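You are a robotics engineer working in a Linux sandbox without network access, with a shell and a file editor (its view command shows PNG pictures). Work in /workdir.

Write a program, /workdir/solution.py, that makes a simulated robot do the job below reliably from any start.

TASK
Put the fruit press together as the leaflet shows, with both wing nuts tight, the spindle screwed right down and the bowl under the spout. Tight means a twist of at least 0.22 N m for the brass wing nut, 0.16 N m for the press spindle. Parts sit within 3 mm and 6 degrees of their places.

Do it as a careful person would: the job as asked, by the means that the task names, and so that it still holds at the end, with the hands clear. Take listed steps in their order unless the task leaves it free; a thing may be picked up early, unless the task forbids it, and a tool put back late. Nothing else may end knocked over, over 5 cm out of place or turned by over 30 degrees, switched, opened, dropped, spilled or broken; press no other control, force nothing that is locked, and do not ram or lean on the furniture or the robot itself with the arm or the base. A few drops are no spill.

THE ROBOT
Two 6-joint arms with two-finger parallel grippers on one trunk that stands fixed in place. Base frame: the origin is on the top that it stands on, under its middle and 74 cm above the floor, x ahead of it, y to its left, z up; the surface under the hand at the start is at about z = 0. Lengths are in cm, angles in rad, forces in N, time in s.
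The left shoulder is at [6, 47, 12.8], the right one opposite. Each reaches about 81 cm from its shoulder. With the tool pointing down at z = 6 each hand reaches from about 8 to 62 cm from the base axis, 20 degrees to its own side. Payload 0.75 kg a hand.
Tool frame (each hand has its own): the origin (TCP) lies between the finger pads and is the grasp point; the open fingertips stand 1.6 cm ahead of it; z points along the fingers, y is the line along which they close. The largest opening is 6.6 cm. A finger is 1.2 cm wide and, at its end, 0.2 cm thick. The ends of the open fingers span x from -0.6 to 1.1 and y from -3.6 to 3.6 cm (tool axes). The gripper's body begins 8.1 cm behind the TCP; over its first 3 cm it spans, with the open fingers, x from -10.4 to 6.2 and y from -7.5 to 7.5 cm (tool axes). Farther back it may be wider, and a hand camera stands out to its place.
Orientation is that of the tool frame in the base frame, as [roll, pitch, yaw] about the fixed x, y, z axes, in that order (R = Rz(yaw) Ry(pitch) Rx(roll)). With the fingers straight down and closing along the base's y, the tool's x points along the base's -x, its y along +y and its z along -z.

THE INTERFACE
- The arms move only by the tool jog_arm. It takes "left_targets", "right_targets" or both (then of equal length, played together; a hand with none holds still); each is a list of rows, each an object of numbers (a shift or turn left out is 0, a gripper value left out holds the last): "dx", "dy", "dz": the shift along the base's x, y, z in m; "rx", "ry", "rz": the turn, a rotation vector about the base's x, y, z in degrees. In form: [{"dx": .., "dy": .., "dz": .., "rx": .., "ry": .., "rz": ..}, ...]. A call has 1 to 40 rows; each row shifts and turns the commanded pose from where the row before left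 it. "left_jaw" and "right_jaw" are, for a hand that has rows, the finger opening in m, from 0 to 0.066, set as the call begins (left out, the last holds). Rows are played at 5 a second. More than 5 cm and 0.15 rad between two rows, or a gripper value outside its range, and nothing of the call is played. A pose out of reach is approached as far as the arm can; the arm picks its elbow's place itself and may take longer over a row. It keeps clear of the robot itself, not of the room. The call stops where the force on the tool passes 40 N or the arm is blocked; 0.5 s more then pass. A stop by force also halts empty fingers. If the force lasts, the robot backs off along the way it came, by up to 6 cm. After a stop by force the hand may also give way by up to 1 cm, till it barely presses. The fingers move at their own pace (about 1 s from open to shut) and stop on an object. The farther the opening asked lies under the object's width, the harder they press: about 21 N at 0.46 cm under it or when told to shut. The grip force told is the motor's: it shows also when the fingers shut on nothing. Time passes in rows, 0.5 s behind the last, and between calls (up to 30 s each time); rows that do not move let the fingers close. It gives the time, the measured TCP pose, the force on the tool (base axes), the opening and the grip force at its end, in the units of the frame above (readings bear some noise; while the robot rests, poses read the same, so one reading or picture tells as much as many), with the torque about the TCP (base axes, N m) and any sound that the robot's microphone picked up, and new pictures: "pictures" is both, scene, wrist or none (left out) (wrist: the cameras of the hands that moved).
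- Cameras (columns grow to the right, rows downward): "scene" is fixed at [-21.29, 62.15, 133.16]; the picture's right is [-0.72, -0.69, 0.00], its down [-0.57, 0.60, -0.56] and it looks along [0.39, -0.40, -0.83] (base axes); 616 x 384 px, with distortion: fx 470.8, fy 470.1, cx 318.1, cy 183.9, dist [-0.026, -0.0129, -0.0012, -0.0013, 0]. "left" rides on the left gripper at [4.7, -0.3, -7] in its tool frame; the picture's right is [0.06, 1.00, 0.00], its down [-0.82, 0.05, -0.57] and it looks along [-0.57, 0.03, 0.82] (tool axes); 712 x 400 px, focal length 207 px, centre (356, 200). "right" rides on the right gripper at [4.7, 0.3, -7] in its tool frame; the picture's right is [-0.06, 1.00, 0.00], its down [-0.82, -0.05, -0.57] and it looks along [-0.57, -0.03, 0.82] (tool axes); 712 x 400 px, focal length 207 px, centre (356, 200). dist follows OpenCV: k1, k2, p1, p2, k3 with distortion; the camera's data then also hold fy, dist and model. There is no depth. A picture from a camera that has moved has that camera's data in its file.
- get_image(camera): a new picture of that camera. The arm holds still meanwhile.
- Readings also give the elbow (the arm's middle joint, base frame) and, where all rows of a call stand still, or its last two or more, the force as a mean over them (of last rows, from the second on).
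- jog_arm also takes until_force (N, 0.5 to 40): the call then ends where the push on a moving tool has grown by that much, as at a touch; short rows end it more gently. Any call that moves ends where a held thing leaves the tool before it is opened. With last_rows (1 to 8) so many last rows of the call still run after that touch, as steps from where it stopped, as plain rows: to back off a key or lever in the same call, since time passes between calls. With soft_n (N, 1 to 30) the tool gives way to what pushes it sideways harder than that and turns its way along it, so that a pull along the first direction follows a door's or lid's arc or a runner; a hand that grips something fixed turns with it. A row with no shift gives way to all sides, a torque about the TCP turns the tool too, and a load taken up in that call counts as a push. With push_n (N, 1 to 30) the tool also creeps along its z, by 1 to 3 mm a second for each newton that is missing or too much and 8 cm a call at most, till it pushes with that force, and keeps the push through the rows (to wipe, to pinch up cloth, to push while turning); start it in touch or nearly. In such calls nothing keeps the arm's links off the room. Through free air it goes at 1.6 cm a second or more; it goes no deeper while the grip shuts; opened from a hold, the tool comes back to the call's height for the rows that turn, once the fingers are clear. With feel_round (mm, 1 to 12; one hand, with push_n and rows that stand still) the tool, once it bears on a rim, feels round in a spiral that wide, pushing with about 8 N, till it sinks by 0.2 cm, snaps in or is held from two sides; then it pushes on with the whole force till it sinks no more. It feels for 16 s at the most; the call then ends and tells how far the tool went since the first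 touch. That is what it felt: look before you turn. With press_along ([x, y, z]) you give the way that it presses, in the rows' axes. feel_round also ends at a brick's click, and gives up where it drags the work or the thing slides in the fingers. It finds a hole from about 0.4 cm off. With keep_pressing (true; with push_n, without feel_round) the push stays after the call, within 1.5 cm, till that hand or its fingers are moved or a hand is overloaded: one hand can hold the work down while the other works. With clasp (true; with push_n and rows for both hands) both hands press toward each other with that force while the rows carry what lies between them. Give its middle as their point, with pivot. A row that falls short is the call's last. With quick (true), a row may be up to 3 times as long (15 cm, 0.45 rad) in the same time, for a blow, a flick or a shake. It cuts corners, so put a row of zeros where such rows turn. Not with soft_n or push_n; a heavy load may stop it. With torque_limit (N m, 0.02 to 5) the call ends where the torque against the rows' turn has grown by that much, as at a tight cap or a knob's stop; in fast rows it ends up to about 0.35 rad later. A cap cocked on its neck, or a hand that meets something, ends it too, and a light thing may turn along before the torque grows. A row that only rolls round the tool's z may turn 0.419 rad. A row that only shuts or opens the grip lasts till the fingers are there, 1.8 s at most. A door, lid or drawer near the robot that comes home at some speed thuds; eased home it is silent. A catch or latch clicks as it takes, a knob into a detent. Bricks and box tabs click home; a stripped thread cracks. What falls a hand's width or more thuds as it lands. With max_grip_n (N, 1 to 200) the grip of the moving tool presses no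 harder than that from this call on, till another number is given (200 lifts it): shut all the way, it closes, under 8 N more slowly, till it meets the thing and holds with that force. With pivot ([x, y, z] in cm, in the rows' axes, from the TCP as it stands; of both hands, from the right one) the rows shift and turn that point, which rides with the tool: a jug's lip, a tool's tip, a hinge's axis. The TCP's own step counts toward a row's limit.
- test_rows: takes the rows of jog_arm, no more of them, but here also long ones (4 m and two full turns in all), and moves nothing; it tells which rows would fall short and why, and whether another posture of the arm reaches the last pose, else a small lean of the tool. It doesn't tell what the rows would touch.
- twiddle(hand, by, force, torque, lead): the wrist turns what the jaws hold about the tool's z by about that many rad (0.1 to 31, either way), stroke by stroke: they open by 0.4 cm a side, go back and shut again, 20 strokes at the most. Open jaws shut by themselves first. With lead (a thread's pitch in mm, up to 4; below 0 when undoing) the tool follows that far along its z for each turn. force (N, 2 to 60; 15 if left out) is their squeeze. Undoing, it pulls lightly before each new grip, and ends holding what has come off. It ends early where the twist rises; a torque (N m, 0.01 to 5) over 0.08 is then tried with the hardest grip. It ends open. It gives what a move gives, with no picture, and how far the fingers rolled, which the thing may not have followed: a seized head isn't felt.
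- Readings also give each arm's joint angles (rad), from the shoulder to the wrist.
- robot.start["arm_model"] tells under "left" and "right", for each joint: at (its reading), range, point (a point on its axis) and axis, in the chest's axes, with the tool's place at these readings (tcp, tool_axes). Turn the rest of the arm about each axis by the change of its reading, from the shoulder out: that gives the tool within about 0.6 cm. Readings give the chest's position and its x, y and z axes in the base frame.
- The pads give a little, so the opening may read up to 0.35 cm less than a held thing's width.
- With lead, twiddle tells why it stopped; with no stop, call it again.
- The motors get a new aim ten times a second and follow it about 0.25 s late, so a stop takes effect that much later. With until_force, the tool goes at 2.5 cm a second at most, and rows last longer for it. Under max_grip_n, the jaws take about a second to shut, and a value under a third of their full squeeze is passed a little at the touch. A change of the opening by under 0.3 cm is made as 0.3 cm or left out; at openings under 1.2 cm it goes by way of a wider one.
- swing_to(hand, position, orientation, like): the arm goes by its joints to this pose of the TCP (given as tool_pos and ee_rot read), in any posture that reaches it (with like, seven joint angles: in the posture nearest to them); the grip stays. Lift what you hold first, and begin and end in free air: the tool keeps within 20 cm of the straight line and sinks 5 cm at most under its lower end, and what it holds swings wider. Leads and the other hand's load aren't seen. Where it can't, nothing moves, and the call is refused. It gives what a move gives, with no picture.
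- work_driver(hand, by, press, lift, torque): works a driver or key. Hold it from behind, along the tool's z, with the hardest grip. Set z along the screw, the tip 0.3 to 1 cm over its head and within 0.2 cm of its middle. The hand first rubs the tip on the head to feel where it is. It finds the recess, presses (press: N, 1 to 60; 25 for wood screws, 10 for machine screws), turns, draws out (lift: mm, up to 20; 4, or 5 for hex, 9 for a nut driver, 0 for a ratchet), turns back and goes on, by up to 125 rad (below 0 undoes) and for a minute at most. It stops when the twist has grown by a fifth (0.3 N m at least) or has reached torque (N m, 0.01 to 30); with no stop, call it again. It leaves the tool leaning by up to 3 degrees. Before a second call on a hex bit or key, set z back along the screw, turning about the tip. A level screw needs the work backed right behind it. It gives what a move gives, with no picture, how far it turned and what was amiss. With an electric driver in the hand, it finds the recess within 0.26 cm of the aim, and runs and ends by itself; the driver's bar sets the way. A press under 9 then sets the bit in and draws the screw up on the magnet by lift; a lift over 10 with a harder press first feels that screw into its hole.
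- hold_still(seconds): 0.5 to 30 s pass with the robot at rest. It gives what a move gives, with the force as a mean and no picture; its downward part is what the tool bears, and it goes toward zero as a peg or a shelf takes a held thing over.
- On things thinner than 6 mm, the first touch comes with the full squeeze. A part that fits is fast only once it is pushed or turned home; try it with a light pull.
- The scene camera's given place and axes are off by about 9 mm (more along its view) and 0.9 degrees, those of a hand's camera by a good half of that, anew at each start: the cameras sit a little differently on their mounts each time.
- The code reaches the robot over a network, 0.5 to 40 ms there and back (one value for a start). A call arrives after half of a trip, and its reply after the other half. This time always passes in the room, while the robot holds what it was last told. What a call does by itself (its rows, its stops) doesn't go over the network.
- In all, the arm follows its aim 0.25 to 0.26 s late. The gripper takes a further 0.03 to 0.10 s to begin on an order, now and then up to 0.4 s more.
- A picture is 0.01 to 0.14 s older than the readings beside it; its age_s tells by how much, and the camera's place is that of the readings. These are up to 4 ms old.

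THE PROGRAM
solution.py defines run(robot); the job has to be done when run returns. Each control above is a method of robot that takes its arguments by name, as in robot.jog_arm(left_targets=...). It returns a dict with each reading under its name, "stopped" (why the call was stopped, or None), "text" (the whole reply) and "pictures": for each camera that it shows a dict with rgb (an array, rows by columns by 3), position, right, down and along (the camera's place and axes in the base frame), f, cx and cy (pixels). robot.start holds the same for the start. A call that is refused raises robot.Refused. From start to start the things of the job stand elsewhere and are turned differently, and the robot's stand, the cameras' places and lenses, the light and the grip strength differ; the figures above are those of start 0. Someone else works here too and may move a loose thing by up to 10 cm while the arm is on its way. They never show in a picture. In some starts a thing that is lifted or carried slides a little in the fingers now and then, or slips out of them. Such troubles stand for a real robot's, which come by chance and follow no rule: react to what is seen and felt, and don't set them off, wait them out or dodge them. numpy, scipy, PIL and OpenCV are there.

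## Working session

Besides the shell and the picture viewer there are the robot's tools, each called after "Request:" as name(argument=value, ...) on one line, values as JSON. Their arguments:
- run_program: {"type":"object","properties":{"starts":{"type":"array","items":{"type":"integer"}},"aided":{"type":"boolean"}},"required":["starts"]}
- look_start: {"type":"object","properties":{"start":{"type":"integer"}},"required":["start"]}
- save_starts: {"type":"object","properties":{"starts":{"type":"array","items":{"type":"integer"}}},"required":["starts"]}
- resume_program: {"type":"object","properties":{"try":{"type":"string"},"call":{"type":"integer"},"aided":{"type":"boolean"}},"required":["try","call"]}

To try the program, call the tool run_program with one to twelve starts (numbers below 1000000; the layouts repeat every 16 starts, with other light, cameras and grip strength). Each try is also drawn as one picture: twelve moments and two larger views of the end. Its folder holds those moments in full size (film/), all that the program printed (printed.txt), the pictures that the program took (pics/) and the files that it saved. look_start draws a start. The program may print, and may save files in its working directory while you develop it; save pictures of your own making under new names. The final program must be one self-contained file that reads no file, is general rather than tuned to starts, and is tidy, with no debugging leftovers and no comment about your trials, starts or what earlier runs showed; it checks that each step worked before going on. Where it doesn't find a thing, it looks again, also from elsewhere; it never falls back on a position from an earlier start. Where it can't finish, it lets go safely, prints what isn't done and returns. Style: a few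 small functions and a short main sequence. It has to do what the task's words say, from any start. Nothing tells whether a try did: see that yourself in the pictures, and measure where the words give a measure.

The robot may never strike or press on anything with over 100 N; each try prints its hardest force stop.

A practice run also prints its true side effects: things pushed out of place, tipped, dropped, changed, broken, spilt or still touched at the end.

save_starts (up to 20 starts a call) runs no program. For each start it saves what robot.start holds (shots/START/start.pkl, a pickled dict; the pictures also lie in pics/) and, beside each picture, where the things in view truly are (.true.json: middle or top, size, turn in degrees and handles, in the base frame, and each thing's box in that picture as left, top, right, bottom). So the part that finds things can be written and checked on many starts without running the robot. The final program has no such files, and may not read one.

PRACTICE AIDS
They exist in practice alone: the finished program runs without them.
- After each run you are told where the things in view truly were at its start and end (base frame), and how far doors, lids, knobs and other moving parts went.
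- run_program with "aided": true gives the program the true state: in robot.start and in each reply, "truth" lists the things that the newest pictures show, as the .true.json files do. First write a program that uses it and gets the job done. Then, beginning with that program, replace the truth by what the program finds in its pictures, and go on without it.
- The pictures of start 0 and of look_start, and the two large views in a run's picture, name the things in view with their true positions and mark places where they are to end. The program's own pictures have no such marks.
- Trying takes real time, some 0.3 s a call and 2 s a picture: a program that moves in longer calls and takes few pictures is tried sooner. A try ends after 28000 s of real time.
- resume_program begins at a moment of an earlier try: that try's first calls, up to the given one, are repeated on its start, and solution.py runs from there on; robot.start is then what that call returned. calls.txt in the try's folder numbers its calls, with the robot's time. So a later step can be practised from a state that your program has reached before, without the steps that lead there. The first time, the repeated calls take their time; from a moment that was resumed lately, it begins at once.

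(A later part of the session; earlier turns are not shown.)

```bash
cd /workdir/dev; sed -n 275,316p eye.py; sed -n 1,45p parts.py; cat sight.py
```

```text
    chance = np.ones((len(uv), uv.shape[1] - 6))
    for stuff, beside in zip(line['sides'].T, (uv[:, 1:-5], uv[:, 5:-1])):
        known = stuff[:, None] != ANY
        p = view.chance(beside, np.where(stuff == ANY, line['own'], stuff)[:, None])
        chance *= np.where(known, 0.2 + 0.8 * np.sqrt(p), 1 - 0.6 * p)
    return chance


def adjust(terms, x, sigma, reaches, centre=0.0):
    """Fit the numbers x to the pictures' edges, held to centre by their spread sigma.

    terms(x) lists (view, camera pose, shape, its pose, other bodies). Returns x, and for each term the count of
    outline points and of those that found an edge."""
    x, sigma = np.array(x, float), np.asarray(sigma, float)
    for reach in reaches:
        now = terms(x)
        nearby = [terms(x + 1e-3 * sigma * e) for e in np.eye(len(x))]
        found, tally = [], np.zeros((len(now), 2))
        for k, (view, camera, shape, T, others) in enumerate(now):
            view.T = camera
            line = outline(view, shape, T, others)
            if len(line['uv']) < 4:
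                continue
            pts = put(T, line['local'])
            pull = np.stack([((view.pixels(pts + 1e-3 * e) - line['uv']) * line['normal']).sum(1)
                             for e in np.eye(3)], 1) / 1e-3 @ T[:3, :3]
            steps = np.array([inv(T) @ camera @ inv(n[k][1]) @ n[k][3] for n in nearby])
            steps = np.c_[steps[:, :3, 3], (steps[:, [2, 0, 1], [1, 2, 0]] - steps[:, [1, 2, 0], [2, 0, 1]]) / 2]
            found.append((k, np.c_[pull, np.cross(line['local'], pull)] @ steps.T / 1e-3, *find_edges(view, line, reach)))
        step, blur = np.zeros(len(x)), max(0.8, reach / 3)
        for _ in range(6):
            H, g = np.eye(len(x)), (centre - x) / sigma - step
            for k, J, offset, merit in found:
                miss, weight = match(offset, merit, J @ step, blur)
                tally[k] = len(weight), weight.sum()
                weight = weight / blur ** 2 / (1 + len(weight) / 300)
                H, g = H + J.T @ (J * weight[:, None]), g + J.T @ (weight * miss)
            step += np.linalg.solve(H, g)
        x += step * sigma
    for view, camera, *_ in terms(x):
        view.T = camera
    return x, tally
from eye import *

# ---------------------------------------------------------------- the parts, each standing on its own origin

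BOARD, FLOOR, POCKET_TOP, POCKET_RING = 1.32, 6.4, 7.76, 6.81
POST, SHOULDER, STUD_TOP, MAT = 11.81, 16.51, 19.24, -12.78
OCTAGON = 1 / np.cos(np.pi / 8)


def press_solids():
    s = box(26.33, 27.76, 0, BOARD, BROWN, at(-3.255))
    s += rod(3.03, 3.03, 1.2, BOARD + 0.02, WOOD, at(MAT), n=32, rims=(0, 1))
    s += ring(8.69, 9.22, FLOOR, 7.4, RED, n=32, rims=(0, 1)) + rod(9.19, 9.22, 5.55, FLOOR, RED, n=32, rims=(1, 0))
    s += box(2.71, 2.18, 5.65, 5.9, RED, at(-10.245))
    for side in (-1, 1):
        for k in range(8):
            pocket = at(yaw=22.5 + 45 * k) @ at(POCKET_RING)
            s += box(0.38, 3.35, FLOOR, POCKET_TOP, RED, pocket @ at(side * 0.88))
            s += box(1.28, 0.38, FLOOR, POCKET_TOP, RED, pocket @ at(0, side * 2.42))
        post = at(0, side * POST)
        s += rod(0.8, 0.8, 3, SHOULDER, STEEL, post) + rod(0.36, 0.36, SHOULDER, STUD_TOP, STEEL, post, 16, rims=(0, 1))
        s += rod(1.35, 1.47, BOARD, 2, RED, post, rims=(1, 0)) + rod(1.47, 0.95, 2, 3, RED, post, rims=(0, 0))
        s += box(2, 2.5, 6.2, 6.44, RED, at(0, side * 10.15)) + box(2.71, 0.35, 5.9, 6.94, RED, at(-10.245, side * 1.01))
        for x in (-15.03, 8.52):
            s += rod(0.47, 0.47, 1.2, 1.54, STEEL, at(x, side * 12.49), 12, rims=(0, 1), seams=False)
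    return s


def bore(r, z0, z1, stuff, T=None, n=12):
    return rod(r, r, z0, z1 + 0.01, stuff, T, n, hollow=True, rims=(0, 1), seams=False)


def both(make):
    return make(np.eye(4)) + make(turn('z', 180))


WING = np.array([[0.86, 0.21], [2.23, 1.09], [2.23, 2.08], [1.41, 2.08], [0.86, 1.19]])
SLOTS = [at(x, y, 0.6) for x in (-6, -2, 2, 6) for y in (-3.3, 3.3)]
SOLIDS = dict(
    press=press_solids(),
    grid=box(10.6, 1.38, 0.69, 1.56, WOOD) + both(lambda T: box(6.97, 1.38, 0.69, 1.56, WOOD, T @ at(0, 3.41))
                                                  + box(1.16, 8.8, 0, 0.69, WOOD, T @ at(2.41))),
    plate=rod(5.8, 5.8, 0, 1.17, WOOD, n=40) + rod(1.57, 1.57, 1.17, 3.8, RED),
    block=box(4.47, 4.47, 0.04, 2.38, BROWN),
    stave=box(1.2, 4.4, 0.12, 7.88, WOOD),
import itertools
from arm import *
from scipy.optimize import least_squares, linprog
from scipy.spatial import Delaunay
from dbg import *  # dev

# ---------------------------------------------------------------- finding things


class Chart:
    """What views show of level planes over a window of the table, as seen from above."""

    def __init__(self, views, xs, ys, cell=0.3, known=(), level=0.0):
        self.views, self.cell, self.layers = views, cell, {}
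        self.masked = [view.without(known, level + 0.3) for view in views]
        self.xy = np.moveaxis(np.mgrid[xs[0]:xs[1]:cell, ys[0]:ys[1]:cell], 0, -1)

    def layer(self, z):
        """The mean and the highest chances of each stuff at height z, and how well it was seen."""
        if z not in self.layers:
            pts = np.dstack([self.xy, np.full(self.xy.shape[:2], z)]).reshape(-1, 3)
            total, top, seen = np.zeros((len(pts), 9), np.float32), np.zeros((len(pts), 9), np.float32), np.zeros(len(pts))
            for view in self.masked:
                uv, far = view.pixels(pts), np.linalg.norm(pts - view.T[:3, 3], axis=1)
                k = np.nonzero(view.shows(uv) & (far < 2.6 * (view.T[2, 3] - z)))[0]
                chance, weight = view.chance(uv[k]), (view.T[2, 3] - z) ** 2 * (6 / far[k]) ** 4
                total[k] += chance * weight[:, None]
                top[k], seen[k] = np.maximum(top[k], chance), seen[k] + weight
            mean = (total + 0.003) / (seen[:, None] + 0.01)
            self.layers[z] = [a.reshape(*self.xy.shape[:2], -1).astype(np.float32) for a in (mean, top, seen)]
        return self.layers[z]

    def stencil(self, shape, rest):
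        """The heights and stuffs of a thing's upper faces, and a margin round it."""
        n = int((np.linalg.norm(put(rest, shape.corners)[:, :2], axis=1).max() + 2) / self.cell)
        xy = np.mgrid[-n:n + 1, -n:n + 1].reshape(2, -1).T * self.cell
        eye, rays = np.array([0, 0, 800.0]), unit(np.c_[xy, np.full(len(xy), -800)])
        far, stuff = shape.cast(put(inv(rest), eye), rays @ rest[:3, :3])
        z, stuff = np.rint(800 + far * rays[:, 2] - 0.3).reshape(2 * n + 1, -1) + 0.3, stuff.reshape(2 * n + 1, -1)
        gap = cv2.distanceTransform((stuff == ANY).astype(np.uint8), cv2.DIST_L2, 3) * self.cell
        patches = [(h, s, (z == h) & (stuff == s)) for h, s in set(zip(z[stuff > 0], stuff[stuff > 0]))]
        return patches, (gap > 0.4) & (gap < 1.6)

    def search(self, shape, rest, yaws, count=3, around=(GREEN,), ground=0.0):
        """The likeliest poses of a thing that lies as in rest, with their scores."""
        patches, margin = self.stencil(shape, rest)
        shares = np.sqrt([p[2].sum() for p in patches])
        free = self.layer(ground)[1][..., around].max(-1)
        best, heading = np.zeros(free.shape), np.zeros(free.shape)
        for yaw in yaws:
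            M = cv2.getRotationMatrix2D((len(margin) // 2,) * 2, yaw, 1)

            def cover(image, patch):
                patch = cv2.warpAffine(patch.astype(np.float32), M, margin.shape)
                return cv2.filter2D(image, -1, patch / patch.sum(), borderType=cv2.BORDER_CONSTANT)

            own = sum(share * np.sqrt(abs(cover(self.layer(z)[0][..., stuff], patch)))
                      for share, (z, stuff, patch) in zip(shares / shares.sum(), patches))
            score = own ** 2 * (0.15 + 0.85 * cover(free, margin) ** 2)
            heading, best = np.where(score > best, yaw, heading), np.maximum(score, best)
        found = []
        for _ in range(count):
            i = np.unravel_index(best.argmax(), best.shape)
            found.append((best[i], at(*self.xy[i], 0, heading[i]) @ rest))
            best[np.linalg.norm(self.xy - self.xy[i], axis=2) < 3] = 0
        return found


def on_table(T, x):
    """T shifted over the table and turned about its upright."""
    return pose(T[:3, 3] + [x[0], x[1], 0], spin(2, x[2])[:3, :3] @ T[:3, :3])


def finger_terms(views, cals):
    terms = []
    for view in views:
        if not hasattr(view, 'bare'):
            view.bare, view.fingers = copy.copy(view), fingers(view.width)
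            view.bare.blind = np.zeros_like(view.blind)
        terms.append((view.bare, view.arm.mount @ nudge(cals[view.arm][6:12]), view.fingers, np.eye(4), ()))
    return terms


def fit_mount(arm, views):
    """Find how the camera sits on the gripper from the outlines of the fingers, starting from many guesses."""
    def attempt(shift, views, reaches):
        x, tally = adjust(lambda x: finger_terms(views, {arm: np.r_[np.zeros(6), x]}), shift, CAL_SIGMA[6:12], reaches)
        return x, tally[:, 1].sum() / tally[:, 0].sum() - 0.001 * ((x / CAL_SIGMA[6:12]) ** 2).sum()

    guesses = [np.r_[s, 0, 0, 0] * CAL_SIGMA[6:12] for s in itertools.product((-3, -1.5, 0, 1.5, 3), repeat=3)]
    x, _ = max((attempt(guess, views[:2], (12, 8, 5, 3)) for guess in guesses), key=lambda found: found[1])
    arm.cal[6:12], merit = attempt(x, views, (6, 4, 3))
    for view in views:
        arm.mask(view)
    return merit  # dev


def find_press(arms, views):
    """The rough pose of the press, and the arms' joint offsets that make all views agree on it."""
    marks = np.array([[0, 0, 7], [MAT, 0, BOARD], [-5, POST, BOARD], [-5, -POST, BOARD]])
    sights = []
    for view in views:
        chart = Chart([view], (5, 80), (-50, 50), 0.6)
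        score, T = chart.search(SHAPES['press'], np.eye(4), range(-60, 61, 5), 1, (GREEN, RED))[0]
        uv = view.pixels(put(T, marks))
        if view.shows(uv[:2]).all() and view.chance(uv[:2], [RED, WOOD]).min() > 0.3:
            sights.append((view, uv, T, score))
    if any(sum(s[0].arm is arm for s in sights) < 1 for arm in arms):
        return None
    start = np.median([[*T[:2, 3], np.radians(yaw_of(T))] for _, _, T, _ in sights], 0)

    def misses(x):
        out = [(x[3:] / np.tile(CAL_SIGMA[:6], 2))]
        for view, uv, _, score in sights:
            k = 3 + 6 * arms.index(view.arm)
            view.T = view.arm.camera(view.q, np.r_[x[k:k + 6], view.arm.cal[6:]])
            out.append((view.pixels(put(on_table(np.eye(4), x), marks)) - uv).ravel() / 6)
        return np.concatenate(out)

    x = least_squares(misses, np.r_[start, np.zeros(12)], loss='soft_l1', x_scale='jac').x
    for k, arm in enumerate(arms):
        arm.cal[:6] = x[3 + 6 * k:9 + 6 * k]
    return on_table(np.eye(4), x)


def calibrate(arms, views, things, reaches):
    """Fit the arms' errors and the places of things to all views at once."""
    n = len(CAL_SIGMA)
    pairs = [(view, k) for view in views for k, thing in enumerate(things)
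             if np.linalg.norm(thing.T[:3, 3] - view.T[:3, 3]) < 55]
    hands = [view for arm in arms for view in [v for v in views if v.arm is arm][:4]]

    def terms(x):
        cals = {arm: x[k * n:(k + 1) * n] for k, arm in enumerate(arms)}
        bodies = [(thing.shape, on_table(thing.T, d)) for thing, d in zip(things, x[2 * n:].reshape(-1, 3))]
        cameras = {view: view.arm.camera(view.q, cals[view.arm]) for view in views}
        return [(view, cameras[view], *bodies[k], [TABLE, *bodies[:k], *bodies[k + 1:]])
                for view, k in pairs] + finger_terms(hands, cals)

    x = np.concatenate([arm.cal for arm in arms] + [np.zeros(3 * len(things))])
    x, tally = adjust(terms, x, np.r_[CAL_SIGMA, CAL_SIGMA, np.tile([3, 3, 0.2], len(things))], reaches)
    for k, arm in enumerate(arms):
        arm.cal = x[k * n:(k + 1) * n]
    for view in views:
        view.arm.mask(view)
    for thing, d in zip(things, x[2 * n:].reshape(-1, 3)):
        thing.T = on_table(thing.T, d)
    return tally[:len(pairs), 1].sum() / tally[:len(pairs), 0].sum()


def fit(views, shape, T, sigma, others=(), pivot=None, reaches=(8, 5, 3, 3)):
    """A pose refined within sigma (along and about the axes of pivot), and the share of its edges that were seen."""
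    pivot = pose(put(T, shape.corners.mean(0))) if pivot is None else pivot
    cameras, rest = [view.T for view in views], inv(pivot) @ T

    def terms(x):
        return [(view, camera, shape, pivot @ nudge(x) @ rest, [TABLE, *others]) for view, camera in zip(views, cameras)]

    x, tally = adjust(terms, np.zeros(6), sigma, reaches)
    return pivot @ nudge(x) @ rest, tally[:, 1].sum() / (tally[:, 0].sum() + 3)


def evidence(views, shape, T, others):
    """How much more (-1 to 1) the colours suit a thing at T than what would show there without it."""
    total, count = 0.0, 0.0
    for view in views:
        corners = np.clip(view.pixels(put(T, shape.corners)), 0, view.size)
        uv = np.stack(np.meshgrid(*np.linspace(corners.min(0), corners.max(0), 30).T), -1).reshape(-1, 2)
        uv = uv[view.shows(uv)]
        (near, own), (far, behind) = (view.cast(bodies, view.rays(uv)) for bodies in ([(shape, T)], [TABLE, *others]))
        k = (near < far) & (own != behind)
        total += (view.chance(uv[k], own[k]) - view.chance(uv[k], behind[k])).sum()
        count += k.sum() + 0.1 * (near < far).sum()
    return total / (count + 20)


def believed(views, kind, T, support, others):
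    """Whether edges and colours bear out a thing at T. Metal mirrors what is near, so clear edges will do for it."""
    return kind in METAL and support > 0.45 or support > 0.32 and evidence(views, SHAPES[kind], T, others) > 0.22


def nearest(views, p, count=4):
    seeing = [view for view in views if view.shows(view.pixels(p), 8)]
    return sorted(seeing, key=lambda view: np.linalg.norm(view.T[:3, 3] - p))[:count]


UPRIGHT, LYING = np.eye(4), at(-4, 0, 1.1) @ turn('y', 90) @ turn('z', 90)
RESTS = dict(  # how each thing may rest, the turn after which it looks the same, and the step of the search
    staves=[(UPRIGHT, 180, 5)], stave=[(UPRIGHT, 180, 10)],
    stand=[(UPRIGHT, 90, 10)], grid=[(UPRIGHT, 180, 10)], plate=[(UPRIGHT, 1, 1)],
    block=[(UPRIGHT, 90, 10)], hoop=[(UPRIGHT, 45, 5)], beam=[(UPRIGHT, 180, 3)], nut=[(UPRIGHT, 180, 15)],
    bowl=[(UPRIGHT, 1, 1)], spindle=[(LYING, 360, 10), (UPRIGHT, 180, 10)])
LEVELS = dict(press=(BOARD, BROWN), rack=(2.2, WOOD))
ON_TABLE, ROLLED = (1, 1, 0.001, 0.0001, 0.0001, 0.2), (1, 1, 0.001, 0.03, 0.03, 0.2)
IN_SLOT, PROPPED = (0.1, 0.1, 0.03, 0.01, 0.01, 0.01), (0.6, 0.6, 0.6, 0.12, 0.12, 0.1)


def propped(thing, props):
    """The pose in which a thing, raised and leaned, would lie on the low props under it; None on even ground."""
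    pts = put(thing.T, part_points(thing.shape))
    ground = np.zeros(len(pts))
    for corners in (put(prop.T, s['corners']) for prop in props for s in prop.shape.solids):
        if corners[:, 2].max() < 3.9:
            over = Delaunay(corners[:, :2]).find_simplex(pts[:, :2]) >= 0
            ground[over] = np.maximum(ground[over], corners[:, 2].max())
    if np.ptp(ground) < 0.3:
        return None
    plane = np.c_[np.ones(len(pts)), (pts - thing.middle)[:, :2]]
    z, a, b = linprog([1, 0, 0], -plane, pts[:, 2] - ground, bounds=[(None, None), (-0.4, 0.4), (-0.4, 0.4)]).x
    return pose(thing.middle) @ nudge(np.r_[0, 0, z, b, -a, 0]) @ pose(-thing.middle) @ thing.T


def find(kind, chart, known, falls=(), props=(), base=None):
    """The best sighting of a thing that isn't among the known ones, or None.

    It is sought on the table or on a base. It may also lie as in one of falls, or partly on one of props."""
    best, merit = None, 0.07
    others = [thing.body for thing in known]
    level, stuff = LEVELS[base.kind] if base else (0.0, WOOD if kind == 'spindle' else GREEN)
    for rest, period, step in RESTS[kind] + [(rest, 360, min(10, RESTS[kind][0][2])) for rest in falls]:
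        for score, T in chart.search(SHAPES[kind], at(z=level) @ rest, range(0, period, step), 6, (GREEN, stuff), level):
            guess = Thing(kind, T)
            under = [k for k in known if k.kind != 'stand' and k.covers(guess.middle)]
            if under != [base] * bool(base) or score < merit:
                continue
            views = nearest(chart.views, guess.middle)
            for T, play in ((T, ROLLED if kind == 'spindle' else ON_TABLE), (propped(guess, props), PROPPED)):
                T, support = (T, 0) if T is None else fit(views, guess.shape, T, play, others)
                if props and support > .3: note('  cand', kind, T[2, :3], score, support, evidence(views, guess.shape, T, others), Thing(kind, T).middle)  # dev
                if score * support ** 2 > merit and believed(views, kind, T, support, others):
                    best, merit = Thing(kind, T), score * support ** 2
    return best


def table_extent(views):
    """The spans of the green table top in x and y."""
    chart = Chart(views, (-10, 95), (-95, 95), 0.6)
    green = cv2.erode((chart.layer(0.0)[1][..., GREEN] > 0.95).astype(np.uint8), np.ones((7, 7), np.uint8))
    xy = chart.xy[(green.sum(1) > 20)[:, None] & (green.sum(0) > 12)]
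    return np.c_[xy.min(0) - 1.8, xy.max(0) + 1.8]


def find_leaflet(chart):
    """The pose of the leaflet's foot."""
    T = chart.search(SHAPES['sheet'], UPRIGHT, range(-30, 31, 2), 1)[0][1]
    views = nearest(chart.views, T[:3, 3], 5)
    fits = [fit(views, SHAPES['page'], T @ at(0, y), (1.5, 3, 0.001, 0.0001, 0.03, 0.06), pivot=T @ at(0, y),
                reaches=(20, 12, 6, 3)) for y in range(-12, 13, 4)]
    T = max(fits, key=lambda found: found[1])[0]
    return at(*T[:2, 3], 0, yaw_of(T))
```

```bash
cd /workdir/dev; cat plan.py main.py build.py exp.py exp_full.py
```

```text
import itertools
from collections import namedtuple
from sight import *
from scipy.sparse.csgraph import dijkstra

# ---------------------------------------------------------------- keeping clear


class Room:
    """A map of heights that tells how near a point comes to anything."""
    CELL, CORNER = 0.2, np.array([-20.0, -100.0])
    STEPS = np.array([0, 1, 2, 4, 6, 9, 13, 18, 25, 35])

    def __init__(self, bodies, extent):
        height = np.zeros((600, 1000), np.float32)
        for corners in sorted((put(T, s['corners']) for shape, T in bodies for s in shape.solids),
                              key=lambda c: c[:, 2].max()):
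            ji = np.rint((corners[:, :2] - self.CORNER)[:, ::-1] / self.CELL * 16).astype(np.int32)
            cv2.fillConvexPoly(height, cv2.convexHull(ji), float(corners[:, 2].max()), shift=4)
        back, right = ((np.array([extent[0, 1] + 0.5, extent[1, 0] - 4]) - self.CORNER) / self.CELL).astype(int)
        height[back:], height[:, :max(right, 0)] = 200, 200
        layers = [height]
        for grow in np.diff(self.STEPS):
            layers.append(cv2.dilate(layers[-1], cv2.getStructuringElement(cv2.MORPH_ELLIPSE, (2 * grow + 1,) * 2)))
        self.layers = np.stack(layers, -1)

    def gap(self, pts):
        ij = np.clip(np.rint((pts[..., :2] - self.CORNER) / self.CELL).astype(int), 0, [599, 999])
        above = pts[..., 2:].astype(np.float32) - self.layers[ij[..., 0], ij[..., 1]]
        return np.minimum(above, (self.STEPS * self.CELL + 0.05).astype(np.float32)).max(-1)


def lattice(xs, ys, zs, step):
    """Points on the faces of a box."""
    axes = [np.linspace(*s, int(np.ceil(abs(s[1] - s[0]) / step)) + 1) for s in (xs, ys, zs)]
    pts = np.stack(np.meshgrid(*axes), -1).reshape(-1, 3)
    return pts[((pts == pts.min(0)) | (pts == pts.max(0))).any(1)]


def finger_points(width):
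    rim = [np.r_[s, (s + np.roll(s, 1, 0))[::2] / 2] for s in (FINGER_TIP + [0, 0, 0.15], FINGER_ROOT)]
    pts = np.vstack([rim[0] + share * (rim[1] - rim[0]) for share in (0, 0.1, 0.22, 0.36, 0.52, 0.72, 1)])
    pts = pts + [0, width / 2, 0]
    return np.r_[pts, pts * [1, -1, 1]]


def gripper_points(width):
    roots = lattice((-2.3, 3), (width / 2 + 0.6, width / 2 + 3.2), (-4.8, -7.5), 2.7)
    return np.r_[roots, roots * [1, -1, 1], lattice((-3.4, 6), (-7.4, 7.4), (-8.3, -11.5), 2.5),
                 lattice((-10.8, -4), (-2.7, 2.7), (-9.7, -14.5), 2.8), lattice((-3.5, 3.5), (-3.5, 3.5), (-14, -21), 3.6)]


def clearance(room, arm, q, width, load=None):
    """How near the fingers, and the rest with what they hold, come to the room at these joint readings."""
    _, fore, tool = links(arm.shoulder + arm.cal[12:15], q + arm.error(q, arm.cal))

    def gap(T, pts):
        return room.gap(np.einsum('nij,kj->nki', T[:, :3, :3], pts) + T[:, None, :3, 3]).min(1)

    rest = np.minimum(gap(tool, gripper_points(width)) - 0.6, gap(fore, np.c_[np.zeros((6, 2)), 6 * np.arange(6)]) - 4)
    tips = gap(tool, finger_points(width))
    return np.minimum(tips, rest) if load is None else np.minimum(np.minimum(tips, rest), gap(tool, load))


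def route(room, arm, goal, width, load):
    """A roomy way to the goal: joint readings, and the least clearance of each leg. None if there is none."""
    ends = np.array([arm.q, goal])
    nodes = [ends]
    for T in arm.place(ends):
        home = np.r_[unit((arm.shoulder - T[:3, 3])[:2]), 0]
        aside = np.cross(home, [0, 0, 1])
        shifts = [[0, 0, up] + back * home for up, back in ((2, 0), (5, 0), (10, 0), (4, 3), (9, 4), (14, 9), (20, 16))]
        shifts += [-d * T[:3, 2] for d in (3, 7, 13)] + [[0, 0, 2] + 3 * d for d in (aside, -aside, home, -home)]
        nodes.append(arm.solve(np.array([pose(shift) @ T for shift in shifts])))
    nodes.append([[waist, -0.15, 1.45, 0, 1.5, roll] for waist, roll in ends[:, [0, 5]]])
    nodes = np.vstack(nodes)
    free = clearance(room, arm, nodes, width, load)
    nodes = nodes[(np.arange(len(nodes)) < 2) | reachable(nodes) & (free > 0.3)]
    length = np.linalg.norm((nodes[:, None] - nodes) * [45, 45, 35, 15, 20, 10], axis=2) + 1.5
    stretch = 40 * np.clip(span(nodes) - REACH + 1.5, 0, 2)
    cost, least = length + stretch + stretch[:, None], {}
    while True:
        before = dijkstra(cost, indices=0, return_predecessors=True)[1]
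        way = [1]
        while way[0] > 0:
            way.insert(0, before[way[0]])
        if way[0] < 0:
            return None
        legs = list(zip(way, way[1:]))
        if all(leg in least for leg in legs):
            return [(nodes[b], least[a, b]) for a, b in legs]
        for a, b in set(legs) - set(least):
            gaps = clearance(room, arm, np.linspace(nodes[a], nodes[b], int(length[a, b] / 0.8) + 3), width, load)
            floor = min([0.3] + [free[k] - 0.1 for k in (a, b) if k < 2])
            least[a, b] = least[b, a] = gaps.min()
            crowding = 12 * np.mean(np.clip(1 - gaps / 3, 0, 1) ** 2)
            cost[a, b] = cost[b, a] = cost[a, b] + length[a, b] * crowding if gaps.min() > floor else np.inf


# ---------------------------------------------------------------- choosing how to take a part

PAD = np.array([0.28, 0, 1.15])
TILTS = (-8, 0, 8, 16, 24, 32, 40, 48, 56)
Grip = namedtuple('Grip', 'T width opening cost')


def grips(low, yaws, width, opening, turns=(0,), tilts=TILTS, cost=0.0, rest=UPRIGHT, best=6, ease=25):
    """Tool poses in a part's frame that bring the fingertips down to the point low, the part lying as in rest."""
    found = []
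    for turned, yaw, tilt in itertools.product(turns, yaws, tilts):
        p = np.add(low, [0, 0, 0.55 * np.cos(np.radians(tilt)) + 0.57 * abs(np.sin(np.radians(tilt)))])
        T = at(yaw=turned) @ inv(rest) @ aimed(p, yaw, tilt) @ pose(-PAD)
        found.append(Grip(T, width, opening, cost + ((tilt - best) / ease) ** 2))
    return found


GRIPS = dict(
    grid=grips((0, 0, 0.45), (0, 180), 1.4, 3.2),
    plate=grips((0, 0, 1.8), range(0, 360, 15), 3.14, 5.4),
    block=grips((0, 0, 0.5), range(0, 360, 90), 4.6, 6.4),
    stave=grips((0, 0, 6), (90, 270), 1.2, 2.6, ease=19) + grips((0, 0, 6.3), (0, 180), 4.4, 5.2, cost=1.5, ease=19)
    + grips((0, 1.1, 6), (90, 270), 1.2, 2.6, (0, 180), cost=0.7, ease=19),
    hoop=grips((7.28, 0, 0.75), (90, 270), 1.15, 2.8, range(0, 360, 45), TILTS[:4]),
    beam=grips((0, 0, 0.25), (0, 180), 3, 4.8) + grips((3, 0, 0.25), (0, 180), 3, 4.8, (0, 180), cost=1.5),
    nut=grips((0, 0, 0.25), (0, 180), 1.84, 3.4, tilts=TILTS[:7], ease=18),
    spindle=grips((0, 0, 5.1), (0, 180), 2.2, 3.8)
    + grips((-0.9, 0, 0.3), (180,), 1.4, 2.6, (0, 180), (-8, 0, 10, 20, 28, 36), 0, LYING, 28)
    + grips((-0.9, 0, 0.3), (0,), 1.4, 2.6, (0, 180), (8, 0, -10, -20, -28, -36), 0.5, LYING, -28)
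    + sum((grips((2.2, y, 0.4), (90, 270), 1.2, 2.6, (0, 180), (-10, 5, 20), 4, LYING) for y in (-2.2, 2.2)), []),
    bowl=grips((0, 0, 1.4), range(0, 360, 15), 5.5, 6.6))
NUDGES = [grip for radius, cost in ((6.45, 0), (7.7, 4))  # one pad meets the hoop from outside, or a stave from inside
          for grip in grips((radius, 0, 0.85), (90, 270), 2.8, 3.8, range(0, 360, 45), TILTS[:4], cost)]
LIFT = dict(grid=2, plate=2, block=1.5, stave=3, hoop=2, beam=3.8, nut=1.2, spindle=1.5, bowl=0.5)
BACK = 2.8
Fall = namedtuple('Fall', 'rest righted grips')


def tipped(kind, deg, yaw):
    """How a thing, turned by yaw, stands on the table when it is tipped by so many degrees toward x."""
    T = turn('y', deg) @ turn('z', yaw)
    corners = put(T, SHAPES[kind].corners)
    return pose([*(corners.min(0) + corners.max(0))[:2] / -2, -corners[:, 2].min()]) @ T


def fall(kind, deg, yaw, heights, width, opening, left=0):
    """A way to lie fallen over, the pose from which the thing stands again, and its grips at heights along it.

    The steep grips at the first height swing it up; the others only carry it."""
    rest = tipped(kind, deg, yaw)
    z = max(0.15, put(rest, SHAPES[kind].corners)[:, 2].max() - 1.8)
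    found = [grips((put(rest, (0, 0, height))[0], 0, z), (0, 180), width, opening, rest=rest, ease=40, cost=0.3 * k,
                   tilts=(0, 12, 24) + (42, 48, 52, 56) * (k == 0)) for k, height in enumerate(heights)]
    return Fall(rest, tipped(kind, left, yaw), sum(found, []))


def rolled(deg, left, lows, width, opening):
    """A way for the beam to lie rolled over, the pose from which it rolls back, and its grips at the points lows."""
    rest = tipped('beam', deg, 90)
    found = [grips(low, (90, 270), width, opening, rest=rest, tilts=(0, 12, 24)) for low in lows]
    return Fall(rest, tipped('beam', left, 90), sum(found, []))


FALLS = dict(beam=[rolled(90, 45, [(-0.43, y, 1.6) for y in (-2.6, 2.6)], 1.35, 2.6),
                   rolled(180, 125, [(0, 0, 1.1)], 3, 3.9)],
             stave=[fall('stave', 90, 0, (6, 4, 1.5, 7.2), 4.4, 5.6), fall('stave', 90, 90, (6, 4, 1, 7.2), 1.2, 2.6)],
             block=[fall('block', 90, 0, [1.4], 4.6, 6)],
             nut=[fall('nut', 90, 90, [1.55], 4.46, 5.7), fall('nut', 126, 90, [1.55], 4.46, 5.7, 28)])


def effort(room, arm, kind, poses, chosen):
    """What it costs to hold a part at each pose (rows) by each chosen grip (columns); inf where it can't be done."""
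    cost = np.full((len(poses), len(chosen)), np.inf)
    for k, grip in enumerate(chosen):
        tools = np.array(poses) @ grip.T
        q = arm.solve(np.stack([tools, at(z=LIFT[kind]) @ tools, tools @ at(z=-BACK)]))
        ok = reachable(q, 0.3).all(0) & (tools[:, 2, 2] < 0.05)
        if ok.any():
            q = q[:, ok]
            gap = [clearance(room, arm, row, grip.opening) for row in q]
            strain = np.clip(span(q).max(0) - REACH + 3, 0, 3) ** 2 / 6 + np.clip(abs(q[0, :, 5]) - 1.9, 0, 1)
            crowding = 2 * np.clip(1 - np.minimum(gap[1], gap[2]) / 1.5, 0, 1) ** 2
            hand = np.einsum('nij,kj->nki', tools[ok, :3, :3], gripper_points(grip.opening)) + tools[ok, None, :3, 3]
            cramp = 2.5 * np.clip(13.5 - np.linalg.norm(hand - [*arm.shoulder[:2], 8], axis=2).min(1), 0, 3)
            cost[ok, k] = np.where(np.min(gap, 0) > 0.1, strain + crowding + cramp, np.inf)
    return cost


def stopovers(room, shape, rest, yaws):
    """Poses on the table in front of the robot in which a thing can be set down with room round it."""
    free = cv2.distanceTransform((room.layers[..., 0] <= 0).astype(np.uint8), cv2.DIST_L2, 5) * room.CELL
    spots, pts, found = np.mgrid[12:50:1.5, -39:40:1.5].reshape(2, -1).T, part_points(shape), []
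    for yaw in yaws:
        i, j = np.rint((spots[:, None] + put(at(yaw=yaw) @ rest, pts)[:, :2] - room.CORNER) / room.CELL).astype(int).T
        gap = free[i, j].min(0)
        merit = [np.minimum(gap, 7) - 0.12 * np.hypot(*((spots - (22, y)) * (1, 2)).T) for y in (0, -15, 15, -30, 30)]
        best = {np.where(gap > 1.5, m, -99).argmax() for m in merit}
        found += [at(*spots[k], 0, yaw) @ rest for k in best if gap[k] > 1.5]
    return found


def hops(room, arms, thing, chosen, goals, stops, shunned):
    """The cheapest way to one of the goals, by way of stops: its cost and its first arm, grip and pose's index."""
    poses = [thing.T, *goals, *stops]
    cost = np.hstack([effort(room, arm, thing.kind, poses, chosen) for arm in arms])
    extra = np.array([4 + grip.cost + sum(1.5 * (g.width == grip.width) + 3 * (abs(g.T - grip.T)[:3, :3].max() < 0.3)
                                          for a, g in shunned if a is arm) for arm in arms for grip in chosen])
    total, before = dijkstra([(row + cost + extra).min(1) for row in cost], indices=0, return_predecessors=True)
    k = 1 + total[1:1 + len(goals)].argmin()
    best = total[k]
    while before[k] > 0:
        k = before[k]
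    option = (cost[0] + cost[k] + extra).argmin()
    return best, arms[option // len(chosen)], chosen[option % len(chosen)], k - 1


def shoves(room, arms, thing):
    """Ways to push a thing over the table with the shut fingers: the room it gains, the arm and the tool's poses."""
    pts, middle = put(thing.T, part_points(thing.shape)), thing.middle
    ground = pts[:, 2].min()
    free = cv2.dilate((room.layers[..., 0] < ground + 0.4).astype(np.uint8), np.ones((7, 7), np.uint8))
    free = cv2.distanceTransform(free, cv2.DIST_L2, 5) * room.CELL
    for heading, length in itertools.product(range(0, 360, 15), (3, 7)):
        way = put(at(yaw=heading), (1, 0, 0))
        swept = pts + np.arange(1, length + 1)[:, None, None] * way
        gaps = free[tuple(np.rint((swept[..., :2] - room.CORNER) / room.CELL).astype(int).T)].min(0)
        behind = middle + way * (((pts - middle) @ way).min() - 1.1)
        merit = min(gaps[-1], 8) - 0.1 * np.linalg.norm(middle + length * way - (25, 0, 0))
        for arm, yaw, tilt in itertools.product(arms, range(0, 360, 30), (0, 15, 30)) if gaps.all() else ():
            tools = [aimed((*(behind + on * way)[:2], ground + up), yaw, tilt) @ at(z=-1.5)
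                     for on, up in ((0, 4.5), (0, 0.8), (length / 2, 0.8), (length + 1, 0.8))]
            q = arm.solve(np.array(tools))
            if reachable(q, 0.5).all() and clearance(room, arm, q, 0).min() > 0.15:
                yield merit - 0.2 * abs(q[0, 5]) - 0.02 * tilt, arm, tools
from job import *


def withdraw(bench):
    """Leave the hands empty and clear of the work."""
    for arm in bench.arms:
        try:
            if arm.held and arm.holds:
                bench.put_away(arm)
        except Mishap as mishap:
            print(f'The {arm.name} hand could not put its part away: {mishap}.')
    try:
        bench.go_home()
    except Mishap as mishap:
        print(f'The hands could not go home: {mishap}.')


def run(robot):
    bench, left = Bench(robot), list(PLACES)
    try:
        bench.survey()
        for kind in PLACES:
            for place in hardest_first(bench, kind):
                install(bench, kind, place)
            left.remove(kind)
    except Mishap as mishap:
        print(f'Stopped: {mishap}. Not done: {", ".join(left)}.')
    withdraw(bench)
"""joins the modules into one file: build.py OUT"""
import re,sys
HEAD=open('/workdir/dev/head.txt').read()
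body=[]
for m in 'eye parts arm sight plan hands job main'.split():
    L=[l for l in open(f'/workdir/dev/{m}.py').read().split('\n') if not l.endswith('# dev') and not re.match(r'(from \S+ )?import ',l)]
    body.append('\n'.join(L).strip('\n'))
text=HEAD+'\n'+'\n\n\n'.join(body)+'\n'
text=re.sub(r'\n\n\n(# -{20})',r'\n\n\1',text)
text=re.sub(r'\n\n(# -{20})',r'\n\n\n\1',text).replace('import Rotation\n\n\n#','import Rotation\n\n#')
open(sys.argv[1],'w').write(text)
compile(text,'x','exec'); print(len(text.split('\n')),'lines; long:',sum(len(l)>120 for l in text.split('\n')))
from exp_full import run
from job import *
from rec import Rec
import traceback
def flow(b,until=None):
    for kind in PLACES:
        for i,place in enumerate(hardest_first(b,kind)):
            there=[t for t in b.all(kind) if t.placed and min(np.linalg.norm((b.press.T@T-t.T)[:2,3]) for T in place)<1.5]
            b.kind=kind
            if not there: install(b,kind,place); keep(b,kind+str(i)+'t'*(kind in THREADS))
        if kind==until: return
    b.go_home()
def run(robot,start=None,until=None,before=None):
    pickle.dump(robot.start,open('start.pkl','wb')); robot=Rec(robot); D.out=open('notes.txt','w')
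    if start: b=restore(robot,start)
    else: b=Bench(robot); D.link=b.link
    try:
        b.kind='survey'
        if not start: b.survey(); keep(b,'surveyed')
        if before: before(b)
        flow(b,until)
        print('done')
    except Exception as e:
        traceback.print_exc(file=D.out); note(b.link.reply['text'][:300]); print('FAIL',len(robot.log),b.kind,repr(e))
    robot.save()
```

```bash
cd /workdir/dev; cat hands.py
```

```text
from plan import *
from dbg import *  # dev

# ---------------------------------------------------------------- the work bench: looking, taking, setting down

SURVEY = (((24, 53, 30), 15, 0), ((43, 52, 29), 0, 8), ((38, 30, 30), -25, 12), ((14, 28, 30), -50, 0),
          ((16, 8, 29), -10, 15), ((28, 12, 30), -55, 15), ((38, 20, 29), -85, 20))
SECOND_SURVEY = (((20, 16, 30), -30, 22), ((24, 26, 32), -65, 25), ((36, 8, 30), -35, 14), ((46, 28, 30), -10, 24),
                 ((42, 50, 30), 45, 20), ((22, 50, 32), 70, 20), ((12, 22, 32), -110, 0), ((30, 40, 34), -15, -8))
KINDS = ('staves', 'stand', 'grid', 'plate', 'block', 'hoop', 'beam', 'nut', 'nut', 'bowl', 'spindle')
PRESS_PLAY = (0.3, 0.3, 0.3, 0.008, 0.008, 0.008)
NEW_GRASP = np.array([0.1, 0.1, 0.15, 0.02, 0.012, 0.02])
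SLID_GRASP = np.array([0.03, 0.03, 0.6, 0.02, 0.08, 0.02])
ANY_GRASP = np.array([0.5, 0.15, 0.5, 0.06, 0.1, 0.04])


class Bench:
    def __init__(self, robot):
        self.link = Link(robot)
        self.arms = [Arm(self.link, name) for name in ('left', 'right')]
        self.things, self.press, self.extent = [], None, None

    def all(self, kind):
        return [thing for thing in self.things if thing.kind == kind]

    def others(self, *without):
        return [thing for thing in self.things if thing not in without and thing.kind not in ('mast', 'leaflet')]

    def bodies(self, *without):
        return [thing.body for thing in self.others(*without)]

    def room(self, *without):
        return Room([thing.body for thing in self.things if thing not in without], self.extent)

    def home(self, arm):
        return aimed((24, arm.side * 49, 30), 0)

    def tour(self, stops):
        """Pictures from high above everything, by one arm after the other."""
        views = []
        for arm in self.arms:
            arm.sweep([arm.solve(self.home(arm))], jaw=6.6)
        for arm in self.arms:
            for (x, y, z), yaw, tilt in stops:
                arm.sweep([arm.solve(aimed((x, arm.side * y, z), arm.side * yaw, tilt))], hold=2, pictures='wrist')
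                views.append(arm.view())
            arm.sweep([arm.solve(self.home(arm))])
        return views

    def locate(self, views):
        """Learn the arms' errors and the places of things from views; returns what wasn't found."""
        for arm in self.arms:
            fit_mount(arm, [view for view in views if view.arm is arm][:4])
        self.press = Thing('press', find_press(self.arms, views))
        self.things, missing = [self.press], list(KINDS)
        if self.press.T is None or calibrate(self.arms, views, self.things, (12, 8, 6, 4, 3)) < 0.45:
            return ['press']
        self.extent = table_extent(views)
        for _ in range(2):
            chart = Chart(views, (-4, self.extent[0, 1]), self.extent[1])
            for kind in list(missing):
                thing = find(kind, chart, self.things)
                if thing:
                    self.things.append(thing)
                    missing.remove(kind)
            calibrate(self.arms, views, self.things, (8, 5, 3, 3))
            if not missing:
                self.things.append(Thing('leaflet', find_leaflet(chart)))
                break
        return missing

    def survey(self):
        """Look over the table, a second time from elsewhere if something is missing."""
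        views = self.tour(SURVEY)
        missing = self.locate(views) and self.locate(views + self.tour(SECOND_SURVEY))
        if missing:
            raise Mishap('not found: ' + ', '.join(missing))
        rack = self.all('staves')[0]
        self.things.remove(rack)
        self.things += [Thing('rack', rack.T), Thing('mast', UPRIGHT)]
        self.things += [Thing('stave', rack.T @ slot) for slot in SLOTS]

    def overlook(self, p, spare=None):
        """Pictures of a point's surroundings from above, from as many sides as the arms reach."""
        views = []
        for arm in self.arms:
            away = np.degrees(np.arctan2(*(p - arm.shoulder)[1::-1]))
            for side in (-1, 1):
                poses = [aimed(put(at(*p[:2], 0, away), (-back, 8 * side, 28)), away - 20 * side, tilt)
                         for back, tilt in ((6, 0), (10, 12), (16, 25))]
                q = arm.solve(np.array(poses))
                good = reachable(q, 0.5) & (clearance(self.room(spare), arm, q, 6.6) > 1.5)
                if good.any():
                    self.travel(arm, poses[good.argmax()], spare, 6.6)
                    views.append(arm.look())
        return views

    def refit(self, thing, views):
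        """The pose of a thing that is still on the press, perhaps leaning, or back in its holder; else None."""
        middle, others = pose(thing.middle), self.bodies(thing)
        leaning = [middle @ at(yaw=yaw) @ turn('x', lean) @ at(yaw=-yaw) @ inv(middle) @ thing.T
                   for lean in (20, 40) for yaw in range(0, 360, 45)]
        for holder, guesses, play in [(self.press, [thing.T], PROPPED), (self.all('rack')[0], [thing.origin], IN_SLOT),
                                      (self.all('stand')[0], [thing.origin], ROLLED), (self.press, leaning, PROPPED)]:
            if holder.covers(guesses[0][:3, 3]):
                T, support = max((fit(views, thing.shape, guess, play, others) for guess in guesses), key=lambda f: f[1])
                note('REFIT', thing.kind, len(guesses), support, evidence(views, thing.shape, T, others), change(thing.T, T), truth(thing))  # dev
                if support > 0.42 and believed(views, thing.kind, T, support, others):
                    return T
        return None

    def seek(self, thing, views, xs, ys):
        """The pose of a thing that lies anyhow on the table, the press's board or the rack, or None."""
        falls, others = [fall.rest for fall in FALLS.get(thing.kind, ())], self.others(thing)
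        for base in (None, self.press, *self.all('rack')):
            level = LEVELS[base.kind][0] if base else 0
            chart = Chart(views, xs, ys, 0.3, self.bodies(thing), level)
            found = find(thing.kind, chart, others, falls, others, base)
            if found:
                return found.T
        return None

    def relocate(self, thing):
        """Look for a thing round where it was last seen, then all over the table."""
        views, (x, y, _) = self.overlook(thing.middle, thing), thing.middle
        if self.press.covers(thing.middle):
            for view in views:
                view.T = self.press.T @ inv(self.sight(view)) @ view.T
        T = self.refit(thing, views)
        if T is None:
            T = self.seek(thing, views, (x - 24, x + 24), (y - 24, y + 24))
        for stops in (SURVEY, SECOND_SURVEY):
            if T is None:
                self.go_home(thing)
                views += self.tour(stops)
                T = self.seek(thing, views, (-4, self.extent[0, 1]), self.extent[1])
        if T is None:
            note('RELOCATE', thing.kind, 'LOST', truth(thing))  # dev
            raise Mishap(f'the {thing.kind} is lost')
        thing.T = T
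        note('RELOCATE', thing.kind, thing.middle, 't%d' % np.degrees(np.arccos(T[2, 2])), truth(thing))  # dev
        for view in views[:4]: show(view, [thing.body], self.bodies(thing), tag='_%d' % views.index(view))  # dev

    def go_home(self, spare=None, but=None):
        for arm in self.arms:
            if arm is not but and np.linalg.norm((arm.tool - self.home(arm))[:3, 3]) > 6:
                self.go(arm, self.home(arm), spare)

    def travel(self, arm, T, spare=None, jaw=None):
        """Bring the tool to T by a way that touches nothing (but spare), the other arm out of the way."""
        self.go_home(spare, arm)
        self.go(arm, T, spare, jaw)

    def go(self, arm, T, spare=None, jaw=None):
        load = put(arm.grasp, part_points(arm.held.shape)) if arm.held else None
        goal, room = arm.solve(T), self.room(arm.held, spare)
        for _ in range(3):
            legs = reachable(goal, -0.5) and route(room, arm, goal, max(arm.width, jaw or 0), load)
            if not legs:
                raise Mishap('no free way')
            starts = [arm.q] + [q for q, _ in legs]
            path = [arm.spaced([a, b], np.clip(1.6 * gap, 0.7, 4)) for a, (b, gap) in zip(starts, legs)]
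            note('travel', arm.name, [round(float(g), 1) for _, g in legs], sum(map(len, path)))  # dev
            stopped = arm.play(np.vstack(path), jaw=jaw)
            if stopped != FELL_SHORT:
                break
            if span(arm.q) > REACH:
                arm.play([arm.q + [0, -0.2, 0.4, 0, -0.2, 0]])
        self.check(stopped)

    def check(self, stopped):
        if stopped:
            raise Mishap(stopped)

    def spot(self, arm, thing, reaches=(16, 10, 6, 3, 3)):
        """Look at a thing from near by and correct its pose; returns how it appears from here."""
        view = arm.look()
        lean = 0.03 if thing.kind == 'spindle' else 0.008
        T, support = fit([view], thing.shape, thing.T, (1, 1, 0.15, lean, lean, 0.2), self.bodies(thing), reaches=reaches)
        note('spot', thing.kind, support, change(thing.T, T))  # dev
        show(view, [(thing.shape, T)], self.bodies(thing))  # dev
        if support < 0.35:
            raise Gone(f'the {thing.kind} is not where it was')
        thing.T = on_table(thing.T, [*(T - thing.T)[:2, 3], step_of(T @ inv(thing.T))[5]])
        return T

    def take(self, arm, thing, grip):
        """Grasp a thing and lift it clear."""
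        starts = [thing.T @ grip.T @ at(z=-back) for back in (8, 6, 4, BACK)]
        q = arm.solve(np.array(starts))
        roomy = reachable(q) & (clearance(self.room(), arm, q, 6.6) > 0.8)
        self.travel(arm, starts[roomy.argmax() if roomy.any() else -1], jaw=6.6 if roomy.any() else grip.opening)
        T = self.spot(arm, thing) @ grip.T
        self.check(arm.slide(T @ at(z=-BACK), 1.2, jaw=grip.opening, hold=3))
        seen = self.spot(arm, thing, (8, 5, 3, 3))
        T = at(z=max(0, (thing.T - seen)[2, 3])) @ seen @ grip.T
        arm.settle(T @ at(z=0.2 - BACK), within=0.1)
        arrived = not arm.slide(T @ at(z=-0.4), 0.6) and arm.settle(T, within=0.1, tries=3) < 0.5
        note('at grasp', change(T, arm.tool), arm.force)  # dev
        if arm.force[2] > 8:
            arm.slide(at(z=0.15) @ arm.tool)
        if arrived:
            arm.play([], hold=1, jaw=0)
            arm.play([], hold=2)
        note('width', arm.width)  # dev
        if not -0.5 < arm.width - grip.width < 0.3:
            arm.play([], hold=4, jaw=grip.opening)
            arm.slide(T @ at(z=-BACK))
            raise Mishap(f'the fingers missed the {thing.kind}')
        off = step_of(inv(arm.tool @ pose(PAD)) @ seen @ grip.T @ pose(PAD))
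        arm.grasp = pose(PAD) @ nudge(off * [1, 0, 1, 0, 1, 0]) @ inv(grip.T @ pose(PAD))
        arm.held, arm.grip, thing.origin = thing, grip, thing.T
        self.check(arm.slide(at(z=LIFT[thing.kind]) @ T, 0.6))
        self.inspect(arm, NEW_GRASP)

    def inspect(self, arm, play=NEW_GRASP / 5):
        """Look how the held thing sits in the fingers, where it may have slid; returns the view."""
        view, tool, thing = arm.look(), arm.tool, arm.held
        pads = tool @ pose(PAD) @ spin(1, np.arctan2(-tool[2, 0], -tool[2, 2]))

        def attempt(sigma, doubt, drop=0.0, pitch=0.0, yaw=0.0):
            guess = pads @ nudge([0, 0, drop, 0, pitch, yaw]) @ inv(pads) @ tool @ arm.grasp
            reaches = (14, 9, 5, 3, 3) if doubt else (6, 4, 3)
            T, support = fit([view], thing.shape, guess, sigma, self.bodies(thing), pads, reaches)
            return T, support - doubt

        fits = [attempt(play, 0), attempt(SLID_GRASP, 0.03), attempt(SLID_GRASP, 0.03, 0.7)]
        fits.append(attempt(ANY_GRASP, 0.1, 0.3))
        if max(support for _, support in fits) < 0.42:
            fits += [attempt(ANY_GRASP, 0.1, 0, *turned) for turned in itertools.product((-0.25, 0, 0.25), repeat=2)]
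        T, support = max(fits, key=lambda found: found[1])
        note('held' if T is fits[0][0] else 'SLID', np.array([f[1] for f in fits]), change(np.eye(4), inv(pads) @ T @ inv(tool @ arm.grasp) @ pads), hang(arm))  # dev
        show(view, [(thing.shape, T)], self.bodies(thing))  # dev
        if support < 0.25 or not arm.holds:
            raise Mishap(f'the {thing.kind} is not in the fingers as it should be')
        arm.grasp, thing.T = inv(tool) @ T, T
        return view

    def sight(self, view):
        """Where the press appears in a view, which shows the small errors of the arm's present posture."""
        T, support = fit([view], self.press.shape, self.press.T, PRESS_PLAY, self.bodies(self.press),
                         self.press.T @ at(z=10), (10, 6, 3, 3))
        note('press', support, change(self.press.T @ at(z=10), T @ at(z=10)))  # dev
        show(view, [(self.press.shape, T)] + [a.held.body for a in self.arms if a.held], self.bodies(self.press))  # dev
        view.arm.sightings.append(T if support > 0.3 else self.press.T)
        return view.arm.sightings[-1]

    def consensus(self, arm, place):
        """The pose of the press that an arm's last two sightings and all its earlier ones agree on, round a place."""
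        near = self.press.T @ pose(place[:3, 3])
        steps = [step_of(inv(near) @ T @ pose(place[:3, 3])) for T in arm.sightings]
        return near @ nudge(np.median([*steps[-2:], np.median(steps, 0)], 0)) @ pose(-place[:3, 3])

    def hover(self, arm, goal, tries=4):
        """Line the held thing up with a pose."""
        T, foot = goal @ inv(arm.grasp), arm.grasp[:3, 3]
        if not reachable(arm.solve(T), -0.5):
            raise Mishap('out of reach')
        if np.linalg.norm(put(arm.tool, foot) - put(T, foot)) > 0.3:
            self.check(arm.slide(T, 0.5))
        arm.settle(T, foot, tries=tries, lever=max(3, arm.held.shape.corners[:, 0].max()))
        note('hover', change(goal, arm.tool @ arm.grasp), truth(arm.held, self.press))  # dev

    def lower(self, arm, T, heights, lag=0.35):
        """Bring the held thing straight down to T by way of these heights over it; False if it sticks."""
        for height in heights:
            self.check(arm.slide(at(z=height) @ T @ inv(arm.grasp), 0.3))
            note('lower', height, change(T, arm.tool @ arm.grasp), arm.force, truth(arm.held, self.press))  # dev
            if (arm.tool @ arm.grasp)[2, 3] - T[2, 3] > max(height, 0) + lag:
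                return False
        return True

    def release(self, arm):
        """Open the fingers and draw them back."""
        arm.held.T, arm.held = arm.tool @ arm.grasp, None
        arm.play([], hold=5, jaw=arm.grip.opening)
        self.check(arm.slide(arm.tool @ at(z=-BACK), 0.7))

    def set_down(self, arm, T, look=True):
        """Put the held thing on the table. One that is let go leaning has to be found anew."""
        thing = arm.held
        self.travel(arm, at(z=2) @ T @ inv(arm.grasp))
        if look:
            self.inspect(arm)
        self.hover(arm, at(z=0.5 if look else 1.5) @ T, 1)
        self.lower(arm, T, [-0.1] if look else [0.9, 0.4, -0.1])
        self.release(arm)
        thing.T = T
        if 0.05 < abs(T[2, 2]) < 0.95:
            self.relocate(thing)
        else:
            self.spot(arm, thing)

    def put_away(self, arm):
        """Put the held thing down where there is room, if need be where it came from."""
        thing, room = arm.held, self.room(arm.held)
        stops = stopovers(room, thing.shape, RESTS[thing.kind][0][0], range(0, 360, 20)) + [thing.origin]
        cost = effort(room, arm, thing.kind, stops, [arm.grip._replace(T=inv(arm.grasp))])[:, 0]
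        cost += [np.linalg.norm((T @ inv(arm.grasp) - arm.tool)[:3]) / 20 for T in stops]
        cost[-1] = min(cost[-1] + 5, 99)
        for k in cost.argsort()[:3]:
            try:
                return self.set_down(arm, stops[k], look=k == cost.argmin())
            except Mishap:
                if not (arm.held and arm.holds):
                    raise

    def shove(self, thing):
        """Push a thing that can't be grasped where it lies into the open."""
        _, arm, tools = max(shoves(self.room(thing), self.arms, thing), key=lambda way: way[0], default=(0, None, None))
        if not arm or self.press.covers(thing.middle) and thing.middle[2] > FLOOR:
            raise Mishap(f'the {thing.kind} is out of reach')
        note('SHOVE', arm.name, tools[1][:3, 3], tools[-1][:3, 3])  # dev
        self.travel(arm, tools[0], jaw=0)
        arm.settle(tools[0], within=0.1)
        if arm.reach(tools[1], 0.6):
            arm.slide(tools[-1], 0.6)
        self.check(arm.slide(at(z=4) @ arm.tool))
        self.relocate(thing)

    def recover(self, thing):
        """After a mishap: empty the hands and find the thing again."""
        for arm in self.arms:
            if arm.held:
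                arm.play([], hold=3)
                thing.T = arm.tool @ arm.grasp
                if arm.holds:
                    try:
                        return self.put_away(arm)
                    except Mishap:
                        pass
                arm.held = None
                arm.slide(at(z=2) @ arm.tool)
        self.relocate(thing)

    def measure(self, arm, thing, guesses, play=(0.4, 0.4, 0.4, 0.06, 0.06, 0.1)):
        """Look at a thing on the press; its pose and the guesses at it are in the press's frame."""
        view = arm.look()
        seen = self.sight(view)
        T, support = max((fit([view], thing.shape, seen @ guess, play, self.bodies(thing), reaches=(12, 8, 5, 3, 3))
                          for guess in guesses), key=lambda found: found[1])
        note('measure', thing.kind, support, (inv(seen) @ T)[:3, 3], yaw_of(inv(seen) @ T), np.degrees(np.arccos(T[2, 2])), truth(thing, self.press))  # dev
        show(view, [(thing.shape, T), (self.press.shape, seen)], self.bodies(thing, self.press))  # dev
        if support < 0.3:
            raise Gone(f'the {thing.kind} is not where it was put')
        thing.T = self.press.T @ inv(seen) @ T
        return inv(seen) @ T
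```

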